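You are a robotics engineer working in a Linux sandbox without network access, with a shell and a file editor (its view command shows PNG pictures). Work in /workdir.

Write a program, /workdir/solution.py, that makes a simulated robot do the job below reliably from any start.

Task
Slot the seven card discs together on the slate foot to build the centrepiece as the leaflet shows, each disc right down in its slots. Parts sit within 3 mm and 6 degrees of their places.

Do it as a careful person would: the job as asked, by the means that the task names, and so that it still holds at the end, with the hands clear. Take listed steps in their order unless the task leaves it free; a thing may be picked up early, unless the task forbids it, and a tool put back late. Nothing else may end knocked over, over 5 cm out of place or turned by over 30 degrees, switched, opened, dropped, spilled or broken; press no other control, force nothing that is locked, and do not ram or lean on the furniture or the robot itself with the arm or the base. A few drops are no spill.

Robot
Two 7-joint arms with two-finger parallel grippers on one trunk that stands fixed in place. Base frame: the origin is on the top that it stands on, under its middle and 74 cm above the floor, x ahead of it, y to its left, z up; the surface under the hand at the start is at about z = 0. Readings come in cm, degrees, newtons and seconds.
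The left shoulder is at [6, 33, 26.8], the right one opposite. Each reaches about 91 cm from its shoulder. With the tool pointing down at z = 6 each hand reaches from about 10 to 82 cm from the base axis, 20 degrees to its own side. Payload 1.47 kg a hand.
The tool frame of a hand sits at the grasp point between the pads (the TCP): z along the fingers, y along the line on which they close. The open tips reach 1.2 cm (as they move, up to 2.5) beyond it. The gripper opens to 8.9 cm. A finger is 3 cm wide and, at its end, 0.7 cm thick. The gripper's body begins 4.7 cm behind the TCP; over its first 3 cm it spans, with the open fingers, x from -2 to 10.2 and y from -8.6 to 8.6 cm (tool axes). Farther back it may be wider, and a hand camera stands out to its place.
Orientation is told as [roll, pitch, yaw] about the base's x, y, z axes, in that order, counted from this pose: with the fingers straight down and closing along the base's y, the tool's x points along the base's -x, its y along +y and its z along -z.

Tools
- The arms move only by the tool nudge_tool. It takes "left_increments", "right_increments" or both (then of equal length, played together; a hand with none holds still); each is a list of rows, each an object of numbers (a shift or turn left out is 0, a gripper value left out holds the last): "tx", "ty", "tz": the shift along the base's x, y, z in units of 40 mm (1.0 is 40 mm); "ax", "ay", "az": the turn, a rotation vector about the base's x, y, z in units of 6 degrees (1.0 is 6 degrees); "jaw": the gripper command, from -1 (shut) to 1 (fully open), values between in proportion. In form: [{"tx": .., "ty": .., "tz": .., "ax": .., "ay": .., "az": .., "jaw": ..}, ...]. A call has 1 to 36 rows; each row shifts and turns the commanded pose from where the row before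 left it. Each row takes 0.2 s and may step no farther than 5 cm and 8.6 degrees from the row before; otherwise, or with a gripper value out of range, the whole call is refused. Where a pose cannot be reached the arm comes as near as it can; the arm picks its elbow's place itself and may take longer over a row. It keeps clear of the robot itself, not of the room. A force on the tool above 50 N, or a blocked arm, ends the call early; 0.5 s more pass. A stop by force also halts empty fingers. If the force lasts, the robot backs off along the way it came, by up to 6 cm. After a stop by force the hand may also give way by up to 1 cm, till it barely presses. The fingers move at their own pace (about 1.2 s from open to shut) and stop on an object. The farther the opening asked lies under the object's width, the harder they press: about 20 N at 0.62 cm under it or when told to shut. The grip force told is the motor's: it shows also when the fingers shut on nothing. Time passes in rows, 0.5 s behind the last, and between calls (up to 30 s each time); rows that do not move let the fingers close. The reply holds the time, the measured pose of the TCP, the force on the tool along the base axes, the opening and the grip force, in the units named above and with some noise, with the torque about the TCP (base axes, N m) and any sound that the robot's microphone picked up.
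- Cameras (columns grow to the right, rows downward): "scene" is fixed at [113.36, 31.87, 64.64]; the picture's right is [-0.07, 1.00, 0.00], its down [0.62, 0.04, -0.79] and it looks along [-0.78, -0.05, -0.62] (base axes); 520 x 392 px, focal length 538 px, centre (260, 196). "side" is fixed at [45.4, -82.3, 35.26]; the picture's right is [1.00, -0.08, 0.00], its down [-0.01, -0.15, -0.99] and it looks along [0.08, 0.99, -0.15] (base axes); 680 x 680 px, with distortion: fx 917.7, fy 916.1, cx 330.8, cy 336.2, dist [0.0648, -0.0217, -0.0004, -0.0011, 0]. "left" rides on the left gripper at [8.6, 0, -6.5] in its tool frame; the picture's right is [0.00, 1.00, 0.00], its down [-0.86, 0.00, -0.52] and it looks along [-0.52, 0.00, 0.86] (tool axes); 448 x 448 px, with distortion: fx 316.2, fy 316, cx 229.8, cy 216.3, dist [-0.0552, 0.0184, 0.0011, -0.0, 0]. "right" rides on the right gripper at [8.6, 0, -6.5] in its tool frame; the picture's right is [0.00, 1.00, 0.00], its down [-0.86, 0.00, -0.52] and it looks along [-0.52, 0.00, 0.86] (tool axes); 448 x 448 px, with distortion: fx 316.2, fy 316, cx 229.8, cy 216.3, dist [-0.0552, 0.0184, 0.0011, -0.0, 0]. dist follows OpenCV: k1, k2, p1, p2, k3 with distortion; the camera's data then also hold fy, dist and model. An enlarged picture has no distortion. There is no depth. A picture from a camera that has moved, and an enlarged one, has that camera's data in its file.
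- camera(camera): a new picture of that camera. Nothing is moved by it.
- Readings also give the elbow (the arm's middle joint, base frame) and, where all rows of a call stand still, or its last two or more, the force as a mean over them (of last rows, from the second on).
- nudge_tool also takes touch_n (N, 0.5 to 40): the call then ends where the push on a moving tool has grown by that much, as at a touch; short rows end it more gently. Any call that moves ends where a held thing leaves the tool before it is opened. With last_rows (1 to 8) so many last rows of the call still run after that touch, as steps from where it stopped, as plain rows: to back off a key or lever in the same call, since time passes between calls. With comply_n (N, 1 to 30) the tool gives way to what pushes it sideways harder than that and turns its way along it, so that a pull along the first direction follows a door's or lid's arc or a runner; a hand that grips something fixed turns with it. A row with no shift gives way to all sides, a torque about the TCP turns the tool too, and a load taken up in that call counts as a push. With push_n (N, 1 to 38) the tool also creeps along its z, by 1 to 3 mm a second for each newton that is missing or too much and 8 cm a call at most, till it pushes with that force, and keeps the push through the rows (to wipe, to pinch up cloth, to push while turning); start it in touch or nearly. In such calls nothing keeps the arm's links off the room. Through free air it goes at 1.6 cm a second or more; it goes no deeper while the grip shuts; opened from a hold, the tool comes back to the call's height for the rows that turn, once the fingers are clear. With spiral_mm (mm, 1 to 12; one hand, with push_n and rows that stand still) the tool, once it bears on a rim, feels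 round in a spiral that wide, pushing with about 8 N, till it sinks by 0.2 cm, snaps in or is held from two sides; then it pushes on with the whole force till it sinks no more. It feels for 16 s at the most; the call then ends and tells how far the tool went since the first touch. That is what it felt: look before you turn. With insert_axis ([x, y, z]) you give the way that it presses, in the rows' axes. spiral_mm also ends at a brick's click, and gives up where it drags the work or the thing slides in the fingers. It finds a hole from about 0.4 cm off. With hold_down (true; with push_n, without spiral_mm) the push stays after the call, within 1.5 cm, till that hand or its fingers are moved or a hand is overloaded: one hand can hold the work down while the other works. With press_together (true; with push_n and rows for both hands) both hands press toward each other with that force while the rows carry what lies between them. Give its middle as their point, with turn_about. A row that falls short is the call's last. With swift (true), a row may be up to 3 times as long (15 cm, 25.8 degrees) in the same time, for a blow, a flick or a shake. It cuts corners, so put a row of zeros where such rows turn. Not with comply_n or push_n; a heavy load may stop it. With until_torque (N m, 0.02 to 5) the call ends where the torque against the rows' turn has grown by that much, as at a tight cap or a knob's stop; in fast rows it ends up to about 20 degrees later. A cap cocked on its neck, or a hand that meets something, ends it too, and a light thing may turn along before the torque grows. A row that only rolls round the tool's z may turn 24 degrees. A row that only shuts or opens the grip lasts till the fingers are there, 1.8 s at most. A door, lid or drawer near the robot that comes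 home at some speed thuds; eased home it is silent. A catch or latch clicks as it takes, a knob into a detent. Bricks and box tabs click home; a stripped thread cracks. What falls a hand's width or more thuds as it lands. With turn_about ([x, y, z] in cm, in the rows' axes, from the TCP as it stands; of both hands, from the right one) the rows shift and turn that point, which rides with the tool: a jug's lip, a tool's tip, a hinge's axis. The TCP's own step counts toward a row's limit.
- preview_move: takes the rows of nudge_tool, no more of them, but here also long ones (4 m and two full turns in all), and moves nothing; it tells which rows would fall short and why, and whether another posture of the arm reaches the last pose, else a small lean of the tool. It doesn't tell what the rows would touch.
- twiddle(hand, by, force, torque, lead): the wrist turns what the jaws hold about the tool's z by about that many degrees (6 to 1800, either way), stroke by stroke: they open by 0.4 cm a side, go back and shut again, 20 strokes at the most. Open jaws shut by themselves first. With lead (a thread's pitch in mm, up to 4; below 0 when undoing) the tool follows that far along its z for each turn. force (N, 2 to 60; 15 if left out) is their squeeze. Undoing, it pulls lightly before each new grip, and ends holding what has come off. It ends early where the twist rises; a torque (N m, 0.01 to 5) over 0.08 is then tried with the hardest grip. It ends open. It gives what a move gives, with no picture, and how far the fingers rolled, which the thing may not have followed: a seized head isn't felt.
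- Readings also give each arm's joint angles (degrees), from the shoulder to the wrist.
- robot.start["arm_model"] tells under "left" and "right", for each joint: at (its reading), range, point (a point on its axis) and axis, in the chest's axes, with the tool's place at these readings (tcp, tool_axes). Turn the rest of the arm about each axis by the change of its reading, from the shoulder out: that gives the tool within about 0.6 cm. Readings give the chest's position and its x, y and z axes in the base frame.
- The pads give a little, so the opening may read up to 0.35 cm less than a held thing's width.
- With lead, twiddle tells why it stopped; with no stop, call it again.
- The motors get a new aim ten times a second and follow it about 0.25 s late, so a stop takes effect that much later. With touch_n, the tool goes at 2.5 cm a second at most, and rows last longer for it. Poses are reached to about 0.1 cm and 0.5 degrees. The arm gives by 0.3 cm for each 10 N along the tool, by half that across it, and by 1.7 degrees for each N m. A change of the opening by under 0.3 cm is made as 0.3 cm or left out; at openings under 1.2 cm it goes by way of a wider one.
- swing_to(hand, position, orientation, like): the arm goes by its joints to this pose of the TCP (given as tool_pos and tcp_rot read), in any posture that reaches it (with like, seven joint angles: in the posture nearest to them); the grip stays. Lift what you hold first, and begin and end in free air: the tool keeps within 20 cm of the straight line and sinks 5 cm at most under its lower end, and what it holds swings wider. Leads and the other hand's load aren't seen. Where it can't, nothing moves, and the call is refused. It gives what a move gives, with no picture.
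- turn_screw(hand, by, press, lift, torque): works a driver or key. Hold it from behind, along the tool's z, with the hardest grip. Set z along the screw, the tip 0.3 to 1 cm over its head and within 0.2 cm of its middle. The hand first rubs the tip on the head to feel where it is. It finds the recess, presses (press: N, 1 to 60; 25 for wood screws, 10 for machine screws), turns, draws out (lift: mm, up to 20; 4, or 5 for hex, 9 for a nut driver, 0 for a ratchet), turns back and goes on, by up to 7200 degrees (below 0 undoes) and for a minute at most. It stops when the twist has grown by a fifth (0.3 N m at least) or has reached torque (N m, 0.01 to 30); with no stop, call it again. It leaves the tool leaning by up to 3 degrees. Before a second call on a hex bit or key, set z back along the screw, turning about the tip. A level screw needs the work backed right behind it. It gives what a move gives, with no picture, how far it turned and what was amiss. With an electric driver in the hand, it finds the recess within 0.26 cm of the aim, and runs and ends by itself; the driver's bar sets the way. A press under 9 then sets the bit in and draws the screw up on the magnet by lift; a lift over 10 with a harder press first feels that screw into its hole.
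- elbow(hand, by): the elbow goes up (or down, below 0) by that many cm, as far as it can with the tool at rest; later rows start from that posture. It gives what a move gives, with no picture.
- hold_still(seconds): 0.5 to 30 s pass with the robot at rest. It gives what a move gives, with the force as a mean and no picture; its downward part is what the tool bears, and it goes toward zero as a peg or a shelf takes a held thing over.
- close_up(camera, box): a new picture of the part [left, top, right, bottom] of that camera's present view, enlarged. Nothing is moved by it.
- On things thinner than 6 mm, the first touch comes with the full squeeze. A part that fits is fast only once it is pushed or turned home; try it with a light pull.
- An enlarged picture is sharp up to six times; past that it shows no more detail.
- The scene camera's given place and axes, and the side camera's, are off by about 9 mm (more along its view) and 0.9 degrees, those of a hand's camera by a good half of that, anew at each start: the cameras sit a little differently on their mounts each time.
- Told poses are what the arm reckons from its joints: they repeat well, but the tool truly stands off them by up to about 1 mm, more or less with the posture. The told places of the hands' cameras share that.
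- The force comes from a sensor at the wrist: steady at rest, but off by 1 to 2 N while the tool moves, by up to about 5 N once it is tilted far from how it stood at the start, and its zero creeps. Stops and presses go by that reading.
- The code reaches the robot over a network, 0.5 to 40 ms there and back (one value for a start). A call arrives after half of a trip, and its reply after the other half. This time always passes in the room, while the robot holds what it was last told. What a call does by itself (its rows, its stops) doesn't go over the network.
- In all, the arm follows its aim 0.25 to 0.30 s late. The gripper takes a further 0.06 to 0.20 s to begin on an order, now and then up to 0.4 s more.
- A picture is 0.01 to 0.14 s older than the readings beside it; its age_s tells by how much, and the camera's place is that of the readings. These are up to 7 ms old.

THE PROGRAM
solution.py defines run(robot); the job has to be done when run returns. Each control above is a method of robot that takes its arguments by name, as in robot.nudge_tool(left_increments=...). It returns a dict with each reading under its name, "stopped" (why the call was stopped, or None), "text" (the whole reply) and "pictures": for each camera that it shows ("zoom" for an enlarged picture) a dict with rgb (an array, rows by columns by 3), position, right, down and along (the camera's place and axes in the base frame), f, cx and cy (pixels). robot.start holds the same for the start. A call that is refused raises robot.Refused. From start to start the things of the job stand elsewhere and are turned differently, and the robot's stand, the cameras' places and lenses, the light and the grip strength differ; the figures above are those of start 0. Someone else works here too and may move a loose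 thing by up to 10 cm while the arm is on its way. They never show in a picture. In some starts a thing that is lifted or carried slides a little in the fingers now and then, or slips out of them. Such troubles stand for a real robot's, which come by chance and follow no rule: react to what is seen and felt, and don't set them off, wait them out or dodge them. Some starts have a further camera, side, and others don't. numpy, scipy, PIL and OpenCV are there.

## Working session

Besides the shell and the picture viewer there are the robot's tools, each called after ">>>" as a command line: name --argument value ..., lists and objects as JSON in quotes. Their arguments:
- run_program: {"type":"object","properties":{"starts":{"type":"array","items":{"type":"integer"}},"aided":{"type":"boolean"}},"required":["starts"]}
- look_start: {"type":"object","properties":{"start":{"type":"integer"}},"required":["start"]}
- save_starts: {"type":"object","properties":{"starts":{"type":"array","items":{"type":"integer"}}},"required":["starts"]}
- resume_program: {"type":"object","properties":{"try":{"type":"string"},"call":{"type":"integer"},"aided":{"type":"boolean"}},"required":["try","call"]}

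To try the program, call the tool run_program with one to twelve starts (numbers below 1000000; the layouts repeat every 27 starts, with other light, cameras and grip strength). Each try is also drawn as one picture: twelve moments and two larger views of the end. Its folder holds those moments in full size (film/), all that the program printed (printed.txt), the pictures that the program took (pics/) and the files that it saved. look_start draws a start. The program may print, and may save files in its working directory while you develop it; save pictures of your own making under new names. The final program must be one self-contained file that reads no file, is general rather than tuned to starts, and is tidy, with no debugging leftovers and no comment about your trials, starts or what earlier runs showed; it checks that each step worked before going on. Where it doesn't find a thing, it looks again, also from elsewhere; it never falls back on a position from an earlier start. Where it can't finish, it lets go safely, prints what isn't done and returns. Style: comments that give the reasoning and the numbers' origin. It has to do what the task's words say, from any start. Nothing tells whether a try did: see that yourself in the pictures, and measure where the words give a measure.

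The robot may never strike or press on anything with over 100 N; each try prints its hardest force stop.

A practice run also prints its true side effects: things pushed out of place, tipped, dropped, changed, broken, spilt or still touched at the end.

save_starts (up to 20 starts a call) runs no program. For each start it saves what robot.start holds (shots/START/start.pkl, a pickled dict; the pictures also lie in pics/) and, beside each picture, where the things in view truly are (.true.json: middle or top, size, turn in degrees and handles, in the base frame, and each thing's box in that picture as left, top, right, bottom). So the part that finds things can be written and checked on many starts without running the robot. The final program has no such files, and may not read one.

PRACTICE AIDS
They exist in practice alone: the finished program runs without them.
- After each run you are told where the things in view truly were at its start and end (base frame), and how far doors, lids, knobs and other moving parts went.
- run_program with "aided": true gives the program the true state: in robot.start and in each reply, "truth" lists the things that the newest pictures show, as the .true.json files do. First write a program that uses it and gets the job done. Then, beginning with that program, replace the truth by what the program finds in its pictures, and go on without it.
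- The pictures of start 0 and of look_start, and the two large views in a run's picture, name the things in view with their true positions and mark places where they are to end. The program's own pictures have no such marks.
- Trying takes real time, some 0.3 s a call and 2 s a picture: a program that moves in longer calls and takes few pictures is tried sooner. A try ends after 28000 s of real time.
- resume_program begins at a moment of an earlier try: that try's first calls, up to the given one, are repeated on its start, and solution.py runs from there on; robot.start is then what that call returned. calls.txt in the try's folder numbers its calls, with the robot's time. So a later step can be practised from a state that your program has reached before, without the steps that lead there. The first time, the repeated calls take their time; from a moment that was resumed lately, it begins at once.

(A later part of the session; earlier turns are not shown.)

```bash
cd /workdir; cat src/d_fit.py src/e_plan.py
```

```text
# ---------------------------------------------------------------- fitting shapes to pictures

class View:
    """A picture, freed of lens distortion, with its camera (x right, y down, z along the view)."""

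    def __init__(self, picture):
        self.f, self.centre = picture["f"], np.array([picture["cx"], picture["cy"]])
        self.rgb = np.ascontiguousarray(picture["rgb"], np.uint8)
        if "dist" in picture:
            lens = [np.array([[self.f, 0, self.centre[0] - 0.5], [0, fy, self.centre[1] - 0.5], [0, 0, 1]])
                    for fy in (picture["fy"], self.f)]
            self.rgb = cv2.undistort(self.rgb, lens[0], np.array(picture["dist"], float), None, lens[1])
        self.size = np.array(self.rgb.shape[1::-1])
        self.camera = np.eye(4)
        self.camera[:3, :3] = Rotation.from_matrix(np.c_[picture["right"], picture["down"], picture["along"]]).as_matrix()
        self.camera[:3, 3] = picture["position"]
        self.in_front = []          # (plate, pose) of things that only hide others, like the fingers
        # The square root evens out edges in shadow and in light.
        self.smooth = cv2.GaussianBlur(16 * np.sqrt(self.rgb.astype(np.float32) + 12), (0, 0), 0.9)
        self.slopes = [cv2.Sobel(self.smooth, cv2.CV_32F, dx, 1 - dx, scale=1 / 8) for dx in (1, 0)]
        self.steepness = np.sqrt(np.sum(self.slopes[0] ** 2 + self.slopes[1] ** 2, 2)) + 1e-6
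        self.grain = max(0.4, float(np.median(self.steepness)))     # most pixels lie on no edge

    def project(self, points):
        q = carry(inv(self.camera), points)
        return self.centre - 0.5 + self.f * q[..., :2] / np.maximum(q[..., 2:], 1e-3)

    def rays(self, pixels):
        return unit(np.c_[(pixels + 0.5 - self.centre) / self.f, np.ones(len(pixels))] @ self.camera[:3, :3].T)

    def inside(self, pixels, margin=3):
        return np.all((pixels >= margin) & (pixels < self.size - 1 - margin), axis=-1)

    def shadow(self, points):
        """The mask of the pixels that a convex body with these corners covers."""
        mask = np.zeros(self.rgb.shape[:2], np.uint8)
        points = points[carry(inv(self.camera), points)[:, 2] > 1]
        if len(points):
            cv2.fillConvexPoly(mask, cv2.convexHull(np.rint(self.project(points)).astype(np.int32)), 1)
        return mask

    def blank(self, spheres, solids):
        """Note which pixels are open: those off the border that show no finger and none of the robot's spheres and solids."""
        self.open = np.pad(np.ones(self.size[::-1] - 2, np.uint8), 1)
        depths = carry(inv(self.camera), spheres[:, :3])[:, 2]
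        for pixel, depth, radius in zip(self.project(spheres[:, :3]), depths, spheres[:, 3]):
            if depth > radius + 1:
                cv2.circle(self.open, np.rint(pixel).astype(int), round(self.f * radius / depth), 0, -1)
        for points in [carry(T, plate.points) for plate, T in self.in_front] + [corners([solid]) for solid in solids]:
            self.open &= 1 - self.shadow(points)

    def pixels_per_cm(self, point):
        return self.f / np.linalg.norm(point - self.camera[:3, 3])

    def edges(self, plate, T, others=()):
        """Points of a plate's edges that show here (plate's frame), and their normals in the picture."""
        eye = self.camera[:3, 3]
        index = np.flatnonzero(plate.showing(carry(inv(T), eye)))
        index = index[self.inside(self.project(carry(T, plate.points[index])))]
        for other, where in [(plate, T), *others, *self.in_front]:
            index = index[~other.hides(carry(inv(where), eye), carry(inv(where) @ T, plate.points[index]))]
        points = plate.points[index]
        along = self.project(carry(T, points + 0.01 * plate.directions[index])) - self.project(carry(T, points))
        # An edge that points at the camera shrinks to nothing and has no normal.
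        long_enough = np.linalg.norm(along, axis=1) > 0.002 * self.pixels_per_cm(T[:3, 3])
        return points[long_enough], unit(along[long_enough])[:, ::-1] * [1, -1]

    def certainty(self, steepness):
        """0 for a change of colour that grain could make, rising to 1 for a clear edge."""
        return np.clip((steepness - 1.6 * self.grain) / (2 + 2 * self.grain), 0, 1)

    def nearest_edge(self, pixels, normals, reach):
        """Distance along each normal to the likeliest edge, and that edge's certainty."""
        if not len(pixels):
            return np.zeros(0), np.zeros(0)
        grid = (pixels[:, None, None] + np.arange(-reach - 2, reach + 3)[:, None, None] * normals[:, None, None]
                + np.arange(-1, 2)[:, None] * (normals[:, ::-1] * [1, -1])[:, None, None]).astype(np.float32)
        colours = cv2.remap(self.smooth, grid.reshape(len(pixels), -1, 2), None, cv2.INTER_LINEAR,
                            borderMode=cv2.BORDER_REPLICATE).reshape(*grid.shape[:3], 3).mean(2)
        g = np.linalg.norm(colours[:, 2:] - colours[:, :-2], axis=2) / 2
        before, here, after = g[:, :-2], g[:, 1:-1], g[:, 2:]
        offsets = np.arange(-reach, reach + 1) + 0.5 * (before - after) / np.minimum(before - 2 * here + after, -1e-6)
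        weight = np.where((here >= before) & (here > after), self.certainty(here), 0)
        best = np.argmax(weight * np.exp(-1.5 * np.minimum(np.abs(offsets) / reach, 3) ** 2), axis=1)
        rows = np.arange(len(pixels))
        return np.where(weight[rows, best] > 0, offsets[rows, best], 0), weight[rows, best]

    def edge_maps(self, tolerance):
        """For eight directions, how much of such an edge lies within so many pixels."""
        size = 2 * int(tolerance / 2) + 1
        maps = []
        for a in np.arange(8) * math.pi / 8:
            g = np.linalg.norm(self.slopes[0] * math.cos(a) + self.slopes[1] * math.sin(a), axis=2)
            g = cv2.dilate(cv2.blur(self.certainty(g) * (g / self.steepness) ** 8, (3, 3)), np.ones((size, size)))
            maps.append(cv2.GaussianBlur(g, (0, 0), max(0.5, tolerance / 2)))
        return np.array(maps)


class Fit:
    """Lays a model on pictures.

    layout(x) gives the model as a list of (plate, pose) for parameters x that are within about
    `spread` of zero.  `others` only hide parts of it.  cameras(x), if given, moves the views too.
    """

    def __init__(self, views, layout, spread, others=(), cameras=None):
        self.views, self.layout, self.others, self.cameras = views, layout, list(others), cameras
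        self.spread = np.array(spread, float)
        self.x = np.zeros(len(spread))

    def parts(self, x):
        if self.cameras:
            for view, camera in zip(self.views, self.cameras(x)):
                view.camera = camera
        return self.layout(x)

    def linearise(self):
        """The model's edge points in all views, and how their pixels move with the parameters."""
        parts = self.parts(self.x)
        groups = [(k, i, *view.edges(plate, T, parts[:i] + parts[i + 1:] + self.others))
                  for k, view in enumerate(self.views) for i, (plate, T) in enumerate(parts)]

        def pixels(x):
            poses = [T for _, T in self.parts(x)]
            return np.vstack([self.views[k].project(carry(poses[i], points)) for k, i, points, _ in groups])

        moved = np.stack([pixels(self.x + d) for d in np.diag(self.spread / 1000)], axis=-1)
        self.pixels = pixels(self.x)
        self.slope = (moved - self.pixels[..., None]) * 1000
        self.points, self.normals = (np.vstack([g[j] for g in groups]) for j in (2, 3))
        self.view_of, self.part_of = (np.concatenate([np.full(len(g[2]), g[j]) for g in groups]) for j in (0, 1))
        self.across = np.einsum("ni,nij->nj", self.normals, self.slope)

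    def search(self, share=1.0, beam=12):
        """Try the whole range of the parameters, coarse to fine, keeping the best few at each scale."""
        self.linearise()
        if len(self.pixels) < 10:
            return self
        some = slice(None, None, 1 + len(self.pixels) // 400)
        pixels, slope, view_of = self.pixels[some], self.slope[some] * share, self.view_of[some]
        direction = np.rint(np.arctan2(*self.normals[some].T[::-1]) * 8 / math.pi).astype(int) % 8
        # Step along the combinations of parameters that move the edges independently, each by a like number of pixels.
        _, gain, axes = np.linalg.svd(self.across * share / math.sqrt(len(self.across)), full_matrices=False)
        gain, reach = np.maximum(gain, 1e-6), np.abs(axes).sum(1)
        step = 1.5
        while np.prod(2 * np.rint(gain * reach / step) + 1) > 30000:
            step *= 2
        tries, counts = np.zeros((1, len(self.x))), np.rint(gain * reach / step)
        while step > 1:
            around = np.array(list(itertools.product(*(np.arange(-c, c + 1) for c in counts)))) * step / gain @ axes
            tries = np.unique((tries[:, None] + around).reshape(-1, len(self.x)).round(6), axis=0)
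            tries = tries[np.abs(tries).max(1) <= max(1.15, np.abs(tries).max(1).min())]
            score = np.zeros(len(tries))
            for k, view in enumerate(self.views):
                own, maps = view_of == k, view.edge_maps(1.3 * step)
                for rows in np.array_split(np.arange(len(tries)), 1 + len(tries) // 2000):
                    at = np.clip(pixels[own] + np.moveaxis(slope[own] @ tries[rows].T, -1, 0) + 0.5, 0, view.size - 1).astype(int)
                    score[rows] += maps[direction[own], at[..., 1], at[..., 0]].sum(1)
            tries = tries[np.argsort(-score)[:beam]]
            step /= 2
            counts = np.minimum(np.rint(gain * reach / step), 1)
        self.x = self.x + tries[0] * share * self.spread
        return self

    def match(self, reach):
        self.linearise()
        self.offsets, self.weights = np.zeros((2, len(self.pixels)))
        for k, view in enumerate(self.views):
            own = self.view_of == k
            self.offsets[own], self.weights[own] = view.nearest_edge(self.pixels[own], self.normals[own], reach)
        self.hits = (self.weights > 0.1) & (np.abs(self.offsets) < 1.3)

    def refine(self, reaches=(5, 4, 3, 2, 2)):
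        """Robust least squares on the distances to the nearest edges."""
        for reach in reaches:
            self.match(reach)
            step = np.zeros(len(self.x))
            for _ in range(6):
                # Far misses belong to other edges and count for little.
                w = self.weights / (1 + ((self.across @ step - self.offsets) / (reach / 2.5)) ** 2) ** 2
                normal = (self.across.T * w) @ self.across + np.eye(len(step))
                step = np.linalg.solve(normal, (self.across.T * w) @ self.offsets - self.x / self.spread)
            self.x = self.x + step * self.spread
        self.match(2)
        return self

    def support(self, part=None, view=None):
        """The share of the showing edge points that lie on an edge of the picture."""
        own = (self.part_of == part if part is not None else True) & (self.view_of == view if view is not None else True)
        own = np.broadcast_to(own, self.weights.shape)
        return np.sum(self.hits & own) / max(own.sum(), 20)

    def least_support(self):
        return min(self.support(view=k) for k in range(len(self.views)))

    def slot_support(self):
        """The same for the slots of a disc; it is low if few of them show."""
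        slots = np.hypot(*self.points[:, ::2].T) < RADIUS - 0.08
        return np.sum(self.hits[slots]) / (np.sum(slots) + 6)

    def tally(self):
        """Edge points that are in the pictures, less those that are not: it tells one outline from another."""
        return 2 * self.hits.sum() - len(self.hits)


# ---------------------------------------------------------------- ways through free air

def room(poses, spheres, solids):
    """The least gap to the table and the solids of spheres that ride through the poses."""
    centres = np.array([carry(T, spheres[:, :3]) for T in poses])
    return np.min(np.minimum(centres[..., 2], distance(centres, solids)) - spheres[:, 3])


def above(T, solids):
    """The lowest pose over T from which a hand with a disc can swing away."""
    hand = np.array([*PALM_BALLS, LOAD_BALL])
    return next(far for far in (pose(z=rise) @ T for rise in itertools.count(3)) if room([far], hand, solids) > 2.8)


def glide(*poses):
    """Poses about 1 cm and 5 degrees apart along straight moves through the given ones."""
    found = []
    for a, b in zip(poses, poses[1:]):
        step = np.r_[b[:3, 3] - a[:3, 3], rotvec(b @ inv(a))]
        for share in np.linspace(0, 1, 2 + int(np.abs(step / (1, 1, 1, 5, 5, 5)).max())):
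            found.append(pose(*a[:3, 3]) @ twist(share * step) @ pose(*-a[:3, 3]) @ a)
    return found


def circles(spheres):
    """Points round the outlines of spheres as seen from above."""
    spheres = np.reshape(spheres, (-1, 1, 4))
    return np.reshape(spheres[..., :2] + spheres[..., 3:] * ring(1, 12)[:, ::2], (-1, 2))


def hull(points):
    return points[ConvexHull(points).vertices]


def outside(points, area):
    """How far points lie, as seen from above, beyond the sides of a convex area."""
    return (points[..., :2] @ area.equations[:, :2].T + area.equations[:, 2]).max(-1)


def shrunk(points, margin, inner):
    """The corners of the convex area round the points, drawn in by a margin; `inner` stays inside it."""
    return HalfspaceIntersection(ConvexHull(points).equations + (0, 0, margin), inner).intersections


# A hand swings to `far`, comes straight down to `near` and goes on to `work`.
Stroke = namedtuple("Stroke", "cost work near far at_work at_far", defaults=[np.inf] + 5 * [None])


class Planner:
    """Picks postures for one arm, and ways between them, that keep clear of all that is known."""

    def __init__(self, arm, solids, spheres, area, floor, comfort, failed):
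        self.arm, self.solids, self.spheres, self.area, self.floor = arm, solids, spheres, area, floor
        self.comfort = comfort      # a swing that passes closer than this to anything costs more
        self.failed = failed        # poses at which this hand's work has come to nothing
        self.top = corners(solids)[:, 2].max() if solids else 0.0

    def clearance(self, q, at_work=False):
        """Each posture's least gap to the table, the things, the other arm, the trunk and itself.

        A hand at work is left to a closer check against the table and the things.
        """
        arm = self.arm
        centres = arm.centres(q)
        own = (arm.link >= 2) & ~(at_work & (np.arange(len(arm.link)) == len(arm.link) - 1))
        points, radii = centres[:, own], arm.radii[own]
        gaps = points[..., 2] - self.floor * (arm.link[own] >= 4)
        low = points[..., 2] - radii < self.top + 6
        gaps[low] = np.minimum(gaps[low], distance(points[low], self.solids))
        gaps[:, at_work & (arm.link[own] == 7)] = np.inf
        apart = cdist(points.reshape(-1, 3), self.spheres[:, :3]) - self.spheres[:, 3]
        gaps = np.minimum(gaps, apart.min(1).reshape(gaps.shape))
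        far, near = arm.link >= 5, arm.link <= 2
        folded = np.linalg.norm(centres[:, far, None] - centres[:, None, near], axis=3) - arm.radii[near]
        return np.minimum((gaps - radii).min(1), (folded.min(2) - arm.radii[far]).min(1))

    def overhang(self, q):
        """How far each posture sticks out of the area that is known to be free of walls; below 0 if it stays inside."""
        return (outside(self.arm.centres(q), self.area) + self.arm.radii)[:, self.arm.link >= 2].max(1)

    def risk(self, q, at_work=False):
        # The robot stops of its own accord where these spheres come within about 1 cm of its other parts.
        gap, overhang = self.clearance(q, at_work), self.overhang(q)
        tight = np.maximum(5 - gap, 0) ** 2 / 2 + 20 * np.maximum(2.2 - gap, 0)
        return np.where((gap > 1) & (overhang < 0.5), tight + np.maximum(overhang + 3, 0) ** 2 / 2, np.inf)

    def posture(self, T, near=None, at_work=False):
        """The cost of the best posture for a pose of the tool, and that posture."""
        q = self.arm.postures(T)
        if not len(q):
            return np.inf, None
        cost = self.arm.strain(q)
        if near is not None:
            cost = cost + np.abs(q - near).max(1) / 8
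        # The least strained ones, and a sample of the rest in case those run into something.
        order = np.argsort(cost)
        some = np.r_[order[:4], order[4::1 + len(q) // 60]]
        cost = cost[some] + self.risk(q[some], at_work)
        return cost.min(), q[some[np.argmin(cost)]]

    def discredit(self, T):
        """What a pose costs for being like those that have failed."""
        return sum(25 * (np.linalg.norm(T - there) < 1.5) + 10 * (np.linalg.norm(T - there) < 8) for there in self.failed)

    def stroke(self, work, opening, solids, standoff=0.0):
        """The way down to a pose among the solids; its last stretch, `standoff` long, runs along the fingers."""
        near, hand = work @ pose(z=-standoff), hand_balls(opening)
        path = [work, work @ pose(z=-standoff / 2)] + [pose(z=rise) @ near for rise in (0, 1.5, 3, 5, 7, 10, 13)]
        # The parts' places are known to about a millimetre.
        gap = room(path, hand, solids)
        if gap < 0.12:
            return Stroke()
        far = above(near, self.solids)
        cost, at_work = self.posture(work, at_work=True)
        more, at_far = self.posture(far, near=at_work) if cost < np.inf else (np.inf, None)
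        if more < np.inf:
            more += self.risk(np.linspace(at_work, at_far, 6)[1:-1], at_work=True).max() / 2
        return Stroke(cost + more + 30 * max(0.5 - gap, 0) + self.discredit(work), work, near, far, at_work, at_far)

    def swing_cost(self, a, b, margin):
        """The cost of turning all joints evenly from a to b."""
        travel = np.abs(b - a).max()
        q = np.linspace(a, b, 3 + int(travel / 3))
        tool = self.arm.frames(q)[:, 7, :3, 3]
        # swing_to itself refuses to bow out by 20 cm or to sag by 5.
        bow = np.linalg.norm(tool - np.linspace(tool[0], tool[-1], len(q)), axis=1).max()
        if bow > 15 or tool[:, 2].min() < min(tool[0, 2], tool[-1, 2]) - 3.5:
            return np.inf
        gap, overhang = self.clearance(q), self.overhang(q)
        if gap.min() < margin or overhang.max() > max(overhang[0], 0) + 1:
            return np.inf
        return 1 + travel / 60 + np.sum(np.maximum(self.comfort - gap, 0) ** 2 + np.maximum(overhang + 3, 0) ** 2) / 10

    def stops(self, start, goal, shuffle):
        """Postures that a way may lead through: higher up, and more or less far out from the column."""
        found, column = [], self.arm.shoulder[:2]
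        for q, rise, pull in itertools.product((start, goal), (8, 20, 35), (0, 1)):
            T = self.arm.tool(q)
            out = T[:2, 3] - column
            found.append(self.posture(pose(*pull * (36 * unit(out) - out), rise) @ T, near=q)[1])
        found = [q for q in found if q is not None]
        ends = [start, goal] + found
        for _ in range(12 + shuffle):
            a, b = (ends[i] for i in RANDOM.integers(len(ends), size=2))
            found.append(a + (b - a) * RANDOM.uniform(0.3, 0.7) + RANDOM.normal(0, shuffle / 4, 7))
        return [q for q in found if np.all((q > self.arm.low + 3) & (q < self.arm.high - 3))]

    def way(self, start, goal, refused=()):
        """The postures to swing through, by a cheapest-first search that tests swings only when it must."""
        margin = min(2.0, self.clearance(np.array([start, goal])).min() - 0.3)
        for shuffle in (0, 40, 100):
            nodes = [start, goal] + self.stops(start, goal, shuffle)
            queue, reached = [(0.0, 0.0, True, [0])], set()
            while queue:
                _, cost, tested, path = heapq.heappop(queue)
                here = nodes[path[-1]]
                if path[-1] in reached or (len(path) == 2 and any(np.allclose(here, q, atol=2) for q in refused)):
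                    continue
                still = 0 if path[-1] == 1 else 1 + np.abs(goal - here).max() / 60
                if not tested:
                    cost += self.swing_cost(nodes[path[-2]], here, margin)
                    if cost < np.inf:
                        heapq.heappush(queue, (cost + still, cost, True, path))
                elif path[-1] == 1:
                    return [nodes[i] for i in path[1:]]
                else:
                    reached.add(path[-1])
                    for i in set(range(len(nodes))) - reached:
                        least = (2 - (i == 1)) + (np.abs(nodes[i] - here).max() + np.abs(goal - nodes[i]).max()) / 60
                        heapq.heappush(queue, (cost + least, cost, False, path + [i]))
        raise NoWay("no clear way for the arm")
```

```bash
cd /workdir; cat src/f_body.py
```

```text
# ---------------------------------------------------------------- moving and looking

GAP = 1.8                       # the jaws' opening round a disc's faces: room for 7 mm of error each side
RIM_GAP = 2 * RADIUS + 0.7      # and round its rim: little more, for the tips go forward as the jaws shut
WALL_MARGIN = 4.0               # a wall may stand right at the table's edge, which the pictures place to about 2
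# One finger as the hand's camera sees it (tool y, and z from its tip), a little too large; it hides things.
FINGER = Plate([(-0.05, 0.1), (-0.05, -7), (3.8, -7), (2.4, -3.4), (1.6, -3.2), (1.6, -1.1), (0.8, -1.1), (0.8, 0.1)],
               3.4, 2.0)


def other(hand):
    return HANDS[hand == HANDS[0]]


def fingers(tool, opening):
    return [(FINGER, tool @ pose(y=side * opening / 2, z=tip_reach(opening), yaw=side * 90)) for side in (-1, 1)]


class Hold:
    """A disc in a hand; `place` is its pose in the tool's frame."""

    def __init__(self, hand, disc, place):
        self.hand, self.disc, self.place = hand, disc, place
        self.by_rim = bool(abs(place[1, 1]) < 0.5)
        self.width, self.opening = (2 * RADIUS, RIM_GAP) if self.by_rim else (THICK, GAP)

    def spin(self):
        """Of a disc held by its faces: the turn about the tool's y from the fingers' direction to its top."""
        return math.degrees(math.atan2(self.place[0, 2], self.place[2, 2]))

    def squared(self):
        """The hold once the pads have pushed the disc to their middle and, if they meet its faces, flat."""
        x, _, z = self.place[:3, 3]
        if self.by_rim:
            return Hold(self.hand, self.disc, pose(y=-self.place[1, 3]) @ self.place)
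        return Hold(self.hand, self.disc, pose(x, 0, z, spin=self.spin()))


class Body:
    """The robot: its readings, its moves and its cameras."""

    def __init__(self, robot, things):
        self.robot, self.things, self.readings = robot, things, dict(robot.start)
        self.arms = {hand: Arm(robot.start["arm_model"][hand], robot.start["chest position"]) for hand in HANDS}
        self.lenses = {name: View(picture) for name, picture in robot.start["pictures"].items()}
        self.mounts = {hand: inv(self.tool(hand)) @ self.lenses[hand].camera for hand in HANDS}
        self.camera_errors = {}     # from a hand camera's told pose to its true one, once measured
        self.table_tints = {}       # for each camera, the table's tint in each whole picture
        self.floor = 0.0            # the hands stay above this while a thing's place is unknown
        self.load = None            # the hold on the disc that is being carried
        self.exits = {}             # for a hand that is at work, the pose to draw back to; None for straight up
        self.failed = []            # (hand, pose) of strokes and looks that came to nothing
        arms = np.vstack([self.spheres(hand) for hand in HANDS])
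        # No wall stands where the arms are, nor where their shoulders turn.
        self.free = hull(circles(np.vstack([arms, *((*arm.shoulder, 13) for arm in self.arms.values())])))
        self.table = circles([(*arm.shoulder, 5) for arm in self.arms.values()])       # points that span what is known of it
        # The trunk's socket and the arms' columns; and with them the columns' flanges.
        self.posts = [upright(0, 0, 5, 5)] + [upright(*arm.shoulder[:2], 5, 20) for arm in self.arms.values()]
        self.bases = self.posts + [upright(*arm.shoulder[:2], 6.3, 1.3) for arm in self.arms.values()]
        cameras = [(*lens.camera[:3, 3], 4) for lens in self.lenses.values()]
        self.fixtures = np.vstack([TRUNK_BALLS, *(ball for ball in cameras if cdist([ball[:3]], arms[:, :3]).min() > 13)])

    def call(self, control, **arguments):
        """Use a control; every reply is checked for a disc that is no longer in the fingers."""
        reply = getattr(self.robot, control)(**arguments)
        self.readings.update(reply)
        if self.load and not self.grips(self.load):
            load, self.load = self.load, None
            raise Astray(load.disc, (self.tool(load.hand) @ load.place)[:3, 3], "has slipped out of the fingers")
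        return reply

    def tool(self, hand):
        T = pose(*self.readings[hand + "_tool_pos"])
        T[:3, :3] = Rotation.from_euler("xyz", self.readings[hand + "_tcp_rot"], degrees=True).as_matrix()
        return T @ DOWN

    def joints(self, hand):
        return np.array(self.readings[hand + "_joint angles"], float)

    def opening(self, hand):
        return self.readings[hand + "_gripper_width"]

    def spheres(self, hand, last_link=7):
        arm = self.arms[hand]
        return np.c_[arm.centres(self.joints(hand))[0], arm.radii][arm.link <= last_link]

    def known(self):
        return [thing for thing in self.things if thing.T is not None]

    def solids(self, without=None):
        return [solid for thing in self.known() for solid in thing.solids(without=without)]

    def hindrances(self, without=None):
        """What the fingers have to miss; the robot stops them 2 short of its own posts."""
        return self.solids(without) + self.bases + grown(self.posts, 2.2)

    def plates(self, without=None):
        return [plate for thing in self.known() for plate in thing.plates(without)]

    def strays(self):
        return [plate for thing in self.known() if isinstance(thing, Stray) for plate in thing.plates()]

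    # The jaws

    def jaws(self, hand, opening):
        self.call("nudge_tool", **{hand + "_increments": [{"jaw": 2 * opening / FULL_OPENING - 1}]})
        self.arms[hand].cover(max(opening, GAP))

    def grips(self, hold):
        """Whether the fingers press on something of the disc's size."""
        least, most = (hold.width - 0.35, hold.width + 0.2) if hold.by_rim else (THICK / 2, 2 * THICK)
        return least < self.opening(hold.hand) < most and self.readings[hold.hand + "_grip_force"] > 2

    def pinch(self, hold):
        """Shut the jaws on a disc; edge to edge they are only asked for their least step, 0.3, under its width."""
        self.jaws(hold.hand, hold.width - 0.3 if hold.by_rim else 0)
        if not self.grips(hold):
            self.call("hold_still", seconds=0.5)        # the gripper now and then begins late
        if not self.grips(hold):
            print("   pinch", self.opening(hold.hand), self.readings[hold.hand + "_grip_force"])  #D
            self.jaws(hold.hand, hold.opening)
            raise Trouble(f"the fingers did not close on the {hold.disc.colour} disc")

    def let_go(self):
        load, self.load = self.load, None
        self.jaws(load.hand, load.opening)
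        return load

    # Straight moves, close to the work

    def move(self, hand, T, step=2.5, rest=0, **options):
        """Go straight to T; returns why the move was stopped, if it was."""
        here = self.tool(hand)
        shift, turning = T[:3, 3] - here[:3, 3], rotvec(T @ inv(here))
        count = max(1, math.ceil(np.linalg.norm(shift) / step), math.ceil(np.linalg.norm(turning) / 6))
        row = dict(zip(("tx", "ty", "tz", "ax", "ay", "az"), (np.r_[shift / 4, turning / 6] / count).tolist()))
        rows = [row] * count + [{"tx": 0.0}] * rest
        stopped = self.call("nudge_tool", **{hand + "_increments": rows}, **options)["stopped"]
        if stopped and "on something outside" in stopped:
            raise Bump(f"the {hand} arm was stopped on its way: {stopped}")
        return stopped

    def lift(self, hand, rise, **options):
        return self.move(hand, pose(z=rise) @ self.tool(hand), **options)

    def settle(self, hand, T, point):
        """Bring a point of the tool to where it is at T, as closely as the joints' friction lets it."""
        for _ in range(4):
            here = self.tool(hand)
            miss = carry(T, point) - carry(here, point)
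            askew = apart(T, here) > 0.4
            if np.linalg.norm(miss[:2]) < 0.05 and abs(miss[2]) < 0.12 and not askew:
                break
            # A joint that comes unstuck overshoots, so a small miss is only made up in part.
            self.move(hand, T if askew or np.linalg.norm(miss) > 0.2 else pose(*0.6 * miss) @ here, rest=2)
        return np.linalg.norm(carry(T, point) - carry(self.tool(hand), point))

    def reach(self, hand, T, point):
        """Go to T with a light touch, where nothing should be in the way."""
        if self.move(hand, T, touch_n=5):
            raise Trouble(f"the {hand} hand touched something on its way")
        if self.settle(hand, T, point) > 0.25:
            raise NoWay(f"the {hand} arm falls short")

    def exit(self, hand):
        return above(self.tool(hand), self.solids()) if self.exits[hand] is None else self.exits[hand]

    def withdraw(self):
        """Draw back any hand that is at work."""
        for hand in list(self.exits):
            far = self.exit(hand)
            if self.move(hand, far):        # a disc that has just been lost can end a move once more
                self.move(hand, far)
            del self.exits[hand]

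    # Swings, through free air

    def planner(self, hand, alone=False):
        """alone: as if the other arm, apart from its column, had already made room, unless it is at work."""
        # Nor does a wall stand where a hand is meant to work, or where the leaflet's reader would sit.
        spots = [(*carry(thing.T, (0, -80, 0)), 20) if isinstance(thing, Leaflet) else (*where[:3, 3], 14)
                 for thing in self.known() if not isinstance(thing, Stray) for where, _ in thing.solids()]
        table = shrunk(self.table, WALL_MARGIN, np.mean([arm.shoulder[:2] for arm in self.arms.values()], 0))
        area = ConvexHull(np.vstack([self.free, table, circles(spots)]))
        spheres = self.spheres(other(hand), 1 if alone and other(hand) not in self.exits else 7)
        if other(hand) in self.exits:
            back = (self.exit(other(hand)) - self.tool(other(hand)))[:3, 3]
            spheres = np.vstack([spheres, spheres[self.arms[other(hand)].link >= 4] + (*back, 0)])
        # A disc is carried low, so that it would not fall far; an empty hand keeps farther off.
        comfort = 3 if self.load and self.load.hand == hand else 5
        return Planner(self.arms[hand], self.solids(), np.vstack([self.fixtures, spheres]), area, self.floor, comfort,
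                       [there for used, there in self.failed if used == hand])

    def swing(self, hand, goal):
        """Go to a posture by a clear way; the way is planned anew wherever the arm did otherwise."""
        arm, refused, way = self.arms[hand], [], []
        for _ in range(14):
            way = way or self.planner(hand).way(self.joints(hand), goal, refused)
            q = way.pop(0)
            T = arm.tool(q)
            orientation = Rotation.from_matrix((T @ DOWN)[:3, :3]).as_euler("xyz", degrees=True)
            try:
                stopped = self.call("swing_to", hand=hand, position=T[:3, 3].tolist(),
                                    orientation=orientation.tolist(), like=q.tolist())["stopped"]
            except self.robot.Refused:
                refused, way = refused + [q], []
                if sum(np.array_equal(q, goal) for q in refused) > 2:
                    break
                continue
            if stopped and "left the tool" not in stopped:
                raise Bump(f"the {hand} arm was stopped on its way: {stopped}")
            if not way and not stopped:
                return
            if stopped or np.abs(self.joints(hand) - q).max() > 8:
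                way = []
        raise NoWay(f"the {hand} arm found no way")

    def make_room(self, hand, postures):
        """Move the other arm aside if it is close to any of these postures."""
        idle, arm = self.arms[other(hand)], self.arms[hand]
        used, radii = arm.centres(postures).reshape(-1, 3), np.tile(arm.radii, len(postures))
        movable = idle.link >= 2

        def crowding(q):
            gaps = (cdist(idle.centres(q)[0, movable], used) - radii).min(1) - idle.radii[movable]
            wanted = np.where(idle.link[movable] > 2, 10, 5)
            return np.max(np.maximum(wanted - gaps, 0) ** 2 / 2 + 20 * np.maximum(2.5 - gaps, 0))

        now = self.joints(other(hand))
        if crowding(now) < 3 or other(hand) in self.exits:
            return
        # Resting postures, with the hand high and pointing down.  While the upper arm stands about upright,
        # joints 1 and 3 can turn against each other, which swings the shoulder's bulge out of the way.
        rests = np.array([(idle.mirror * bearing - twisted, back, twisted, 85 - back, 0, 95, 0)
                          for bearing in range(-105, 106, 15) for back in (-5, -20) for twisted in range(-90, 91, 30)], float)
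        rests = rests[np.all((rests > idle.low + 10) & (rests < idle.high - 10), axis=1)]
        planner = self.planner(other(hand))
        costs = planner.risk(rests) + [crowding(q) + planner.overhang(np.linspace(now, q, 7)).max(initial=0) for q in rests]
        costs += np.abs(rests[:, 2]) / 45 + np.abs(rests - now)[:, :6].max(1) / 60
        for best in np.argsort(costs)[:4]:
            if costs[best] < crowding(now):
                with contextlib.suppress(NoWay):
                    return self.swing(other(hand), rests[best])

    def go(self, hand, posture, then=()):
        """Swing to a posture, with room for the postures that are to follow it."""
        self.make_room(hand, np.vstack([np.linspace(self.joints(hand), posture, 6), *then]))
        self.swing(hand, posture)

    def begin(self, hand, stroke, then=()):
        """Swing to the top of a stroke."""
        if stroke.cost == np.inf:
            raise NoWay(f"the {hand} hand cannot work there")
        self.go(hand, stroke.at_far, [stroke.at_work, *then])
        self.exits[hand] = None

    def visit(self, choices, near=None):
        """Go to the handiest of several (penalty, hand, pose); returns that hand."""
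        planners, options = {hand: self.planner(hand, alone=True) for hand in HANDS}, []
        for penalty, hand, T in sorted(choices, key=lambda choice: choice[0]):
            if len(options) >= 3 and penalty > options[2][0]:
                break
            cost, q = planners[hand].posture(T, self.joints(hand) if near is None else near)
            if cost < np.inf:
                options = sorted(options + [(penalty + cost + planners[hand].discredit(T), hand, q)], key=lambda option: option[0])
        for _, hand, q in options[:3]:
            try:
                self.go(hand, q)
                return hand
            except NoWay:
                pass
        raise NoWay("no hand can get to a place to look from")

    # Pictures

    def look(self, camera, points=None, still=False):
        """A picture of the present view, enlarged to just take in these points."""
        lens, box = self.lenses[camera], None
        if camera in HANDS:
            if not still:
                self.call("hold_still", seconds=0.5)        # the arm trails its aim, the picture the readings
            lens.camera = self.tool(camera) @ self.mounts[camera]
        if points is not None:
            pixels = lens.project(points)
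            low, high = np.clip([pixels.min(0) - 10, pixels.max(0) + 10], 0, lens.size)
            if np.all(high - low > 20) and np.all(high - low < 0.9 * lens.size):
                box = [*np.floor(low).astype(int).tolist(), *np.ceil(high).astype(int).tolist()]
        if box:
            view = View(self.call("close_up", camera=camera, box=box)["pictures"]["zoom"])
        else:
            view = View(self.call("camera", camera=camera)["pictures"][camera])
        if camera in HANDS:
            view.camera = view.camera @ self.camera_errors.get(camera, np.eye(4))
            view.in_front = fingers(self.tool(camera), self.opening(camera))
        standing = [self.spheres(hand, 4 if hand == camera else 7) for hand in HANDS]
        view.blank(np.vstack([TRUNK_BALLS, *standing]), grown(self.bases, 0.6))
        # Colours are judged against the table's, which only whole pictures show enough of.
        seen = self.table_tints.setdefault(camera, [])
        if not box:
            seen.append(table_tint(view))
        view.balance = np.median(seen or [table_tint(view)], 0)
        if not box:
            self.table = hull(np.vstack([self.table, table_spots(view)]))
        return view
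```

```bash
cd /workdir; cat src/g_find.py src/h_measure.py
```

```text
# ---------------------------------------------------------------- finding things by their colours

# Each material's ln(red / green), ln(green / blue) and ln(green), less those of the teal table top
# in the same picture, and their scatter; measured over many cameras and lights.
PAINTS = {"table": ((0.04, 0.00, 0.0), (0.05, 0.035, 0.4)),
          "wood": ((0.49, 0.29, 0.0), (0.08, 0.10, 0.25)),
          "slate": ((0.27, -0.03, -0.35), (0.04, 0.03, 0.22)),
          "brass": ((0.48, 0.75, -0.7), (0.08, 0.18, 0.5)),
          "paper": ((0.31, 0.06, 0.4), (0.05, 0.04, 0.3)),
          "pink": ((0.60, 0.09, -0.1), (0.05, 0.05, 0.3)),
          "grey": ((0.32, 0.06, 0.25), (0.05, 0.06, 0.3)),
          "green": ((0.05, 0.30, 0.1), (0.05, 0.06, 0.3)),
          "gold": ((0.45, 0.58, 0.2), (0.06, 0.08, 0.3))}
CARDS = ("pink", "grey", "green", "gold")


def tint(rgb):
    red, green, blue = np.moveaxis(np.log(np.asarray(rgb, np.float32) + 4), -1, 0)
    return np.stack([red - green, green - blue, green], axis=-1)


def unlikeness(tints, paint):
    middle, scatter = PAINTS[paint]
    return np.sum(((tints - middle) / scatter) ** 2, axis=-1)


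def table_tint(view):
    """The tint of the table: that of the most teal fifth of the open pixels that are not nearly black."""
    tints = tint(cv2.GaussianBlur(view.rgb, (0, 0), 0.8))[view.open >= view.open.max()]
    tints = tints[tints[:, 2] >= min(3.5, np.median(tints[:, 2]))]
    redness = tints[:, 0] - 0.6 * tints[:, 1]
    # The limits are the table's under the strongest colour casts, in case little of it shows.
    return np.clip(np.median(tints[redness <= np.percentile(redness, 20)], 0), (-0.45, -0.22, 4.0), (-0.17, 0.06, 5.2))


def balanced(view):
    return tint(cv2.GaussianBlur(view.rgb, (0, 0), 0.8)) - view.balance


def bare_table(view):
    """The mask of the pixels that surely show the table.

    The sky in the window is of its hue but brighter, and its mirror image in the pane is dimmer and patchy.
    """
    tints = balanced(view)
    bare = (unlikeness(tints, "table") < 6.8) & (np.abs(tints[..., 2]) < 0.45)
    patches = cv2.connectedComponents(cv2.erode(bare.astype(np.uint8) * view.open, np.ones((9, 9))))[1]
    return (patches > 0) & (np.bincount(patches.ravel())[patches] > 1000)


def table_spots(view):
    """Places where a picture shows the table, drawn 6% towards the camera to allow for its errors."""
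    rays, eye = view.rays(np.argwhere(bare_table(view))[::7, ::-1]), view.camera[:3, 3]
    rays = rays[rays[:, 2] < -0.3]
    return (eye - 0.94 * rays * eye[2] / rays[:, 2:])[:, :2]


class Glance:
    """A whole picture, sorted by material."""

    def __init__(self, view):
        self.view, tints = view, balanced(view)
        like = {paint: 1 / (1 + (unlikeness(tints, paint) / 9) ** 3) for paint in PAINTS}
        table, wood = like["table"], like["wood"]
        card = np.max([like[paint] for paint in CARDS], 0)
        dark = np.clip(3 * (cv2.blur(tints[..., 2], (61, 61)) - tints[..., 2]), 0, 1) * (1 - table)
        # The brown floor passes for wood or brass, but lies outside the table's outline.
        top = cv2.erode((table > 0.7).astype(np.uint8) * view.open, np.ones((5, 5)))
        if top.any():
            cv2.fillConvexPoly(top, cv2.convexHull(cv2.findNonZero(top)), 1)
        top = cv2.dilate(top, np.ones((9, 9)))
        # What each kind of spot gains or loses by what is seen there.  Bare table round a thing
        # proves little by itself, so it gains little.
        gains = {"table": 1.3 * table - 0.8,
                 "board": top * np.maximum(2 * wood, 0.9 * card) - table - 0.6,
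                 "card": 1.2 * np.maximum(card, wood) - table - 0.5,
                 "slate": 2 * top * np.maximum(like["slate"], like["brass"] / 2) - table - 0.7,
                 "brass": 3 * top * cv2.dilate(like["brass"], np.ones((5, 5))) - table - 1,
                 "paper": 1.5 * like["paper"] * (1 - dark) - 2 * table - 0.6,
                 "print": 3 * dark - 2 * table - 1}
        self.gains = {kind: (gain * view.open).astype(np.float32) for kind, gain in gains.items()}

    def score(self, spots, places):
        """How well a thing's spots fit this picture, for each of the places (x, y, yaw)."""
        view, total = self.view, np.zeros(len(places), np.float32)
        eye, axes = view.camera[:3, 3], view.camera[:3, :3].astype(np.float32)
        turns = turn(2, places[:, 2]).astype(np.float32)
        away = (np.c_[places[:, :2], 0 * places[:, 0]] - eye).astype(np.float32)
        away_own = np.einsum("nji,nj->ni", turns, away)
        origin, to_camera = away @ axes, np.einsum("ji,njk->nik", axes, turns)
        for kind, point, normal in spots:
            q = origin + to_camera @ point
            pixels = (view.centre + view.f * q[:, :2] / np.maximum(q[:, 2:], 1e-3)).clip(0, view.size - 1).astype(int)
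            facing = -(away_own + point) @ normal / np.maximum(q[:, 2], 1e-3)
            total += self.gains[kind][pixels[:, 1], pixels[:, 0]] * np.clip(4 * facing - 0.3, 0, 1)
        # A near picture counts for more than a far one.
        return total / len(spots) * np.minimum(view.f / np.linalg.norm(away, axis=1) / 6, 2)


def spots_of(thing):
    """Sample spots on and round a thing: (kind, point, the side from which it shows)."""
    up, spots = (0, 0, 1), []
    circle = turn(2, np.arange(15, 360, 30))[:, :, 0]
    if isinstance(thing, Leaflet):
        def panel(foot, x, s):
            slope = np.array([0, LEAFLET_RIDGE - foot, LEAFLET_TOP])
            return (x, foot, 0) + s * unit(slope), (0, np.sign(foot) * slope[2], abs(slope[1]))

        spots += [("paper", *panel(LEAFLET_FRONT, x, s)) for x in (-20, -7, 7, 20) for s in (1, 13.5, 28.5)]
        spots += [("paper", *panel(LEAFLET_FRONT, x, 6.3)) for x in (-9, 4.5, 19.5)]
        spots += [("paper", *panel(LEAFLET_BACK, x, s)) for x in (-20, 0, 20) for s in (4, 25)]
        # The dark round plan at the lower right, and the foot drawn at the upper left.
        spots += [("print", *panel(LEAFLET_FRONT, 12.5 + 3.5 * x, 6.3 + 3.5 * s)) for x, s, _ in circle[::2]]
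        spots += [("print", *panel(LEAFLET_FRONT, x, 18)) for x in (-17, -13)]
        spots += [("table", (x, LEAFLET_FRONT - 2, 0), (0, -1, 0.6)) for x in range(-20, 21, 8)]
        spots += [("table", (x, y, 0), (x, 0, 12)) for x in (-23.5, 23.5) for y in (-8, -2, 6)]
        spots += [("table", (x, LEAFLET_BACK + 2.5, 0), (0, 1, 0.3)) for x in (-16, 0, 16)]
    elif isinstance(thing, Rack):
        end = thing.length / 2
        spots += [("board", (x, y, RACK_TOP), up) for x in (-2.9, 0, 2.9) for y in np.linspace(0.7 - end, end - 0.7, 7)]
        spots += [("table", (x, y, 0), (x, 0, 2)) for x in (-5, 5) for y in np.linspace(1 - end, end - 1, 5)]
        spots += [("table", (x, side * (end + 1.8), 0), (0, side, 0.6)) for x in (-2.5, 0, 2.5) for side in (-1, 1)]
    else:
        spots += [("slate", (5.2 * x, 5.2 * y, FOOT_TOP), (x, y, 1 if thing.discs() else 4)) for x, y, _ in circle]
        spots += [("table", (7.6 * x, 7.6 * y, 0), (x, y, 1)) for x, y, _ in circle]
        if len(thing.discs()) < 3:
            spots += [("brass", (x, y, FOOT_TOP + 1.5), up) for x in (-2.7, 0, 2.7) for y in PAIR]
    for disc, x, side in itertools.product(thing.discs(), (-2.2, 2.2), (-1, 1)):
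        spots.append(("card", carry(disc.place, (x, 0, 1.2)), side * disc.place[:3, 1]))
    return [(kind, np.float32(point), np.float32(unit(np.array(side, float)))) for kind, point, side in spots]


def doubt(places, refuted):
    """How often a close look near each place has been in vain."""
    return sum(np.linalg.norm(places[:, :2] - T[:2, 3], axis=1) < 4 for T in refuted)


def likeliest(thing, glances, places, count=1, middle=None, refuted=()):
    """The best (score, pose) of a thing among the places (x, y, yaw), each polished, none close to another.

    Of places that no picture shows, those nearest to `middle` come first.
    """
    spots = spots_of(thing)

    def scores(some):
        total, doubts = sum(glance.score(spots, some) for glance in glances), doubt(some, refuted)
        total = np.minimum(total, total * 0.4 ** doubts) - doubts / 4
        return total if middle is None else total - np.hypot(*(some[:, :2] - middle).T) / 2000

    found, rough = [], scores(places)
    while len(found) < count and len(places):
        starts = places[np.argsort(-rough)[:5]]
        for step in (1.0, 0.5):
            starts = (starts[:, None] + np.array(list(itertools.product((-1, 0, 1), repeat=3))) * (step, step, 5 * step)).reshape(-1, 3)
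            fine = scores(starts)
            starts = starts[np.argsort(-fine)[:5]]
        found.append((fine.max(), pose(*starts[0, :2], 0, starts[0, 2])))
        far = np.hypot(*(places[:, :2] - starts[0, :2]).T) > 8
        places, rough = places[far], rough[far]
    return sorted(found, key=lambda entry: -entry[0])


def places_in(low, high, step, yaws):
    return np.stack(np.meshgrid(np.arange(low[0], high[0], step), np.arange(low[1], high[1], step), yaws), -1).reshape(-1, 3)


class Trace:
    """Where a picture shows a card's colour that the known things do not account for: 1 if so, -1 if not."""

    def __init__(self, view, colour, things, table):
        self.view, tints = view, balanced(view)
        unlike = {paint: unlikeness(tints, paint) for paint in PAINTS}
        # The floor beside the table is as brown as the racks, and the leaflet has discs printed on it.
        unlike["paper"] = unlike[colour]
        rival, covered = np.minimum(np.minimum(unlike["table"], unlike["wood"]), 36), np.zeros(view.open.shape, bool)
        for T, half, paint in (solid for thing in things for solid in thing.painted_solids()):
            mask = view.shadow(corners(grown([(T, half)], 0.2))) > 0
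            rival, covered = np.where(mask, np.minimum(rival, unlike[paint]), rival), covered | mask
        gain = np.tanh((rival - unlike[colour]) / 6)
        # Walls pass for grey card and the floor for gold, so what shows beyond the table counts for nothing.
        rays, eye = view.rays(np.argwhere(np.ones(gain.shape))[:, ::-1]), view.camera[:3, 3]
        beyond = outside(eye - rays * eye[2] / np.minimum(rays[:, 2:], -0.01), ConvexHull(table)).reshape(gain.shape) > 1
        # Where a known thing shows, the disc may still lie behind it.
        self.gain = np.where(covered, np.maximum(gain, -0.1), gain) * view.open * ~beyond

    def guesses(self, count):
        """Middles and normals of discs that would cover some of the coloured pixels: flat ones, and others."""
        weights = np.maximum(cv2.blur(self.gain, (7, 7)), 1e-2).ravel() ** 3
        rows, columns = np.unravel_index(RANDOM.choice(weights.size, count, p=weights / weights.sum()), self.gain.shape)
        rays = self.view.rays(np.c_[columns, rows])
        flat, eye = RANDOM.random(count) < 0.3, self.view.camera[:3, 3]
        heights = np.where(flat, THICK / 2, RANDOM.exponential(5, count))
        middles = eye + rays * ((heights - eye[2]) / np.minimum(rays[:, 2], -0.1))[:, None]
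        return np.c_[middles, np.where(flat[:, None], (0, 0, 1), unit(RANDOM.normal(size=(count, 3))))]

    def mean(self, points):
        columns, rows = np.moveaxis(np.clip(self.view.project(points) + 0.5, 0, self.view.size - 1).astype(int), -1, 0)
        return self.gain[rows, columns].mean(1)

    def score(self, faces, middles, normals):
        """The gain over each disc's face, by the area that it takes up against a disc that lies flat below."""
        eye = self.view.camera[:3, 3]
        facing = np.abs(np.sum(unit(eye - middles) * normals, 1)) + THICK / RADIUS
        # A patch that goes on all round the disc is too large to be it.
        halo = self.mean(middles[:, None] + ring(RADIUS + 1, 12)[:, ::2] @ self.view.camera[:3, :2].T)
        return (self.mean(faces) - np.maximum(halo, 0)) * facing * (eye[2] / np.maximum(eye[2] - middles[:, 2], 8)) ** 2


def likeliest_disc(traces, solids, near, refuted):
    """The (score, pose but for its spin) of the disc that best explains the traces, by breeding guesses."""
    face = np.vstack([ring(radius, count) for radius, count in ((1.3, 5), (2.4, 10), (3.2, 15))])

    def axes(normals):
        level = unit(np.cross(normals, (1e-3, 2e-3, 1)))
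        return np.stack([level, normals, np.cross(level, normals)], axis=-1)

    def scores(guesses):
        middles, normals = guesses[:, :3], unit(guesses[:, 3:])
        offsets = np.einsum("nij,pj->npi", axes(normals), face)
        seen = sum(trace.score(middles[:, None] + offsets, middles, normals) for trace in traces)
        # It seldom rolls far from where it was lost.  And it has to rest on something, without being sunk into it.
        seen = np.minimum(seen, seen / (1 + np.hypot(*(middles - near)[:, :2].T) / 15))
        body = middles[:, None] + offsets * RADIUS / 3.2
        gap = np.minimum(body[..., 2], distance(body, solids)).min(1)
        return seen * 0.5 ** doubt(middles, refuted) - 0.1 * len(traces) * np.maximum(np.abs(gap) - 0.4, 0)

    guesses = np.vstack([trace.guesses(2400 // len(traces)) for trace in traces])
    for size in np.geomspace(1.2, 0.1, 10):
        best = guesses[np.argsort(-scores(guesses))[:40]]
        steps = RANDOM.normal(size=(20, 40, 6)) * size * (1, 1, 0.6, 0.2, 0.2, 0.2)
        guesses = np.vstack([best, *(best + steps)])
    fine = scores(guesses)
    best, T = guesses[np.argmax(fine)], np.eye(4)
    T[:3] = np.c_[axes(unit(best[3:])), best[:3]]
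    return fine.max(), T


# ---------------------------------------------------------------- measuring things

def viewpoint(target, yaw, height, back=0.0, aside=0.0, slant=0.0):
    """A tool pose over a target, drawn back to its camera's side and slanted that way about the target."""
    return pose(*target, yaw, -slant) @ pose(-back, aside, height) @ DOWN


def around(T, margin):
    """Points round the disc at T."""
    return corners(grown([(T, DISC_SOLID)], margin))


def facing(view, T):
    """From 1 or -1 for a camera square to one or the other face of the disc at T, to 0 for one that sees it edge-on."""
    return unit(carry(inv(T), view.camera[:3, 3]))[1]


def locate(thing, T, views, spread, others=()):
    """Fit a thing's place on the table (x, y, z, yaw) to pictures, from T on; returns it and the fit."""
    T = pose(z=-T[2, 3]) @ T
    others = [*others, *((part.plate, T @ part.place) for part in thing.screens)]
    fit = Fit(views, lambda x: thing.laid_out(T @ pose(*x)), spread, others).search().search(0.25).refine()
    debug("locate " + thing.name, fit, T @ pose(*fit.x))  #D
    return T @ pose(*fit.x), fit


def free_fit(plate, T, views, spread, others=(), reaches=(7, 5, 4, 3, 2, 2), search=False):
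    """Fit one plate, free in all six ways; returns its pose and the fit."""
    fit = Fit(views, lambda x: [(plate, T @ twist(x))], spread, others)
    if search:
        fit.search().search(0.25)
    return T @ twist(fit.refine(reaches).x), fit


def loose_fit(plate, T, views, others=()):
    """Fit a disc whose pose is known roughly and whose spin not at all: first its rim, then its slots."""
    T, _ = free_fit(BLANK, T, views, (0.7, 0.7, 0.7, 10, 0.01, 10), others, search=True)
    spins, fits = np.arange(0, 360, 4), []
    tallies = np.array([Fit(views, lambda x: [(plate, T @ pose(spin=spin + x[0]))], [2], others).refine([4]).tally() for spin in spins])
    for _ in range(4):
        spin = spins[np.argmax(tallies)]
        tallies[np.abs(wrap(spins - spin)) < 10] = tallies.min()
        fits.append(free_fit(plate, T @ pose(spin=spin), views, (0.2, 0.2, 0.2, 2, 2, 2), others))
    print("   spins", [(round(angles(inv(T) @ found)[1]), int(fit.tally())) for found, fit in fits])  #D
    return max(fits, key=lambda found: found[1].tally())


def misfits(view, T, others):
    """How badly the disc at T fits each kind of card, by its tint and by its slots; None if it hardly shows."""
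    eye, side = view.camera[:3, 3], facing(view, T)
    # Spots on its upper part that miss the slots and the gold disc's heart.
    points = carry(T, [(x, np.sign(side) * THICK / 2, z) for x in np.linspace(-2.8, 2.8, 15) for z in np.linspace(-1, 2, 7)
                       if 1.7 < math.hypot(x, z) < 3.0 and (z < 1.5 or abs(x) < 1.5)])
    points = points[view.inside(view.project(points))]
    for plate, where in others + view.in_front:
        points = points[~plate.hides(carry(inv(where), eye), carry(inv(where), points))]
    if len(points) < 8 or abs(side) < 0.15:
        return None
    columns, rows = np.rint(view.project(points)).astype(int).T
    seen = np.median(balanced(view)[rows, columns], 0)
    tallies = {colour: free_fit(DISC[colour], T, [view], (0.2, 0.1, 0.1, 0.5, 3, 1), others)[1].tally() for colour in CARDS}
    print("   card", seen, [round(float(unlikeness(seen, c))) for c in CARDS], [int(tallies[c]) for c in CARDS])  #D
    return {colour: unlikeness(seen, colour) - tallies[colour] / 2 for colour in CARDS}


def in_fingers(view, hold, tool):
    """The hold as the hand's own picture shows it, or as it was if the disc cannot be made out.

    A disc that is held by its faces shows edge-on, which only tells where its plane is.
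    """
    plate, T = hold.disc.plate, tool @ hold.place
    if hold.by_rim:
        found, fit = free_fit(plate, T, [view], (0.1, 0.1, 0.1, 2, 2, 2))
        if fit.support() < 0.8 or fit.slot_support() < 0.55:
            found, fit = loose_fit(plate, T, [view])
            found = min((found @ same for same in symmetries(hold.disc.colour)), key=lambda alike: apart(alike, T))
        # Its middle can only be midway between the pads, which are 3 wide.
        if fit.slot_support() < 0.55 or np.any(np.abs(inv(tool) @ found)[:2, 3] > (1.5, 0.3)):
            return hold
    else:
        fit = Fit([view], lambda x: [(plate, T @ pose(y=x[0]))], [0.15]).search().refine()
        found = T @ pose(y=fit.x[0])
    debug("in fingers", fit, inv(tool) @ found)  #D
    return Hold(hold.hand, hold.disc, inv(tool) @ found) if fit.support() > 0.55 else hold


def in_plane(view, hold, tool, others):
    """The hold as a picture of the disc's face shows it, or None; its spin stays as it was unless the slots show.

    Its weight may have slid it down by as much as the fingers overlap it, and turned it a little.
    """
    T, others, found = tool @ hold.place, others + fingers(tool, THICK), []
    for sunk in np.arange(0, 2.6, 0.8):
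        start = pose(*sunk * (T[2, 1] * T[:3, 1] - (0, 0, 1))) @ T
        fit = Fit([view], lambda x, start=start: [(BLANK, start @ pose(x[0], 0, x[1]))], (0.9, 0.9), others).search().refine()
        found.append((fit.support(), fit.parts(fit.x)[0][1], fit))
    share, T, fit = max(found, key=lambda entry: entry[0])
    debug("in plane", fit, inv(tool) @ T, np.round([f[0] for f in found], 2))  #D
    if share < 0.55:
        return None
    found = []
    for spin in range(-20, 21, 4):
        fit = Fit([view], lambda x, spin=spin: [(hold.disc.plate, T @ pose(x[0], 0, x[1], spin=spin + x[2]))], (0.05, 0.05, 2), others)
        found.append((fit.refine((4, 3, 2, 2)).slot_support(), fit.parts(fit.x)[0][1], fit))
    share, spun, fit = max(found, key=lambda entry: entry[0])
    debug("in plane slots", fit, inv(tool) @ spun, np.round([f[0] for f in found], 2))  #D
    return Hold(hold.hand, hold.disc, inv(tool) @ (spun if share > 0.55 else T))
```

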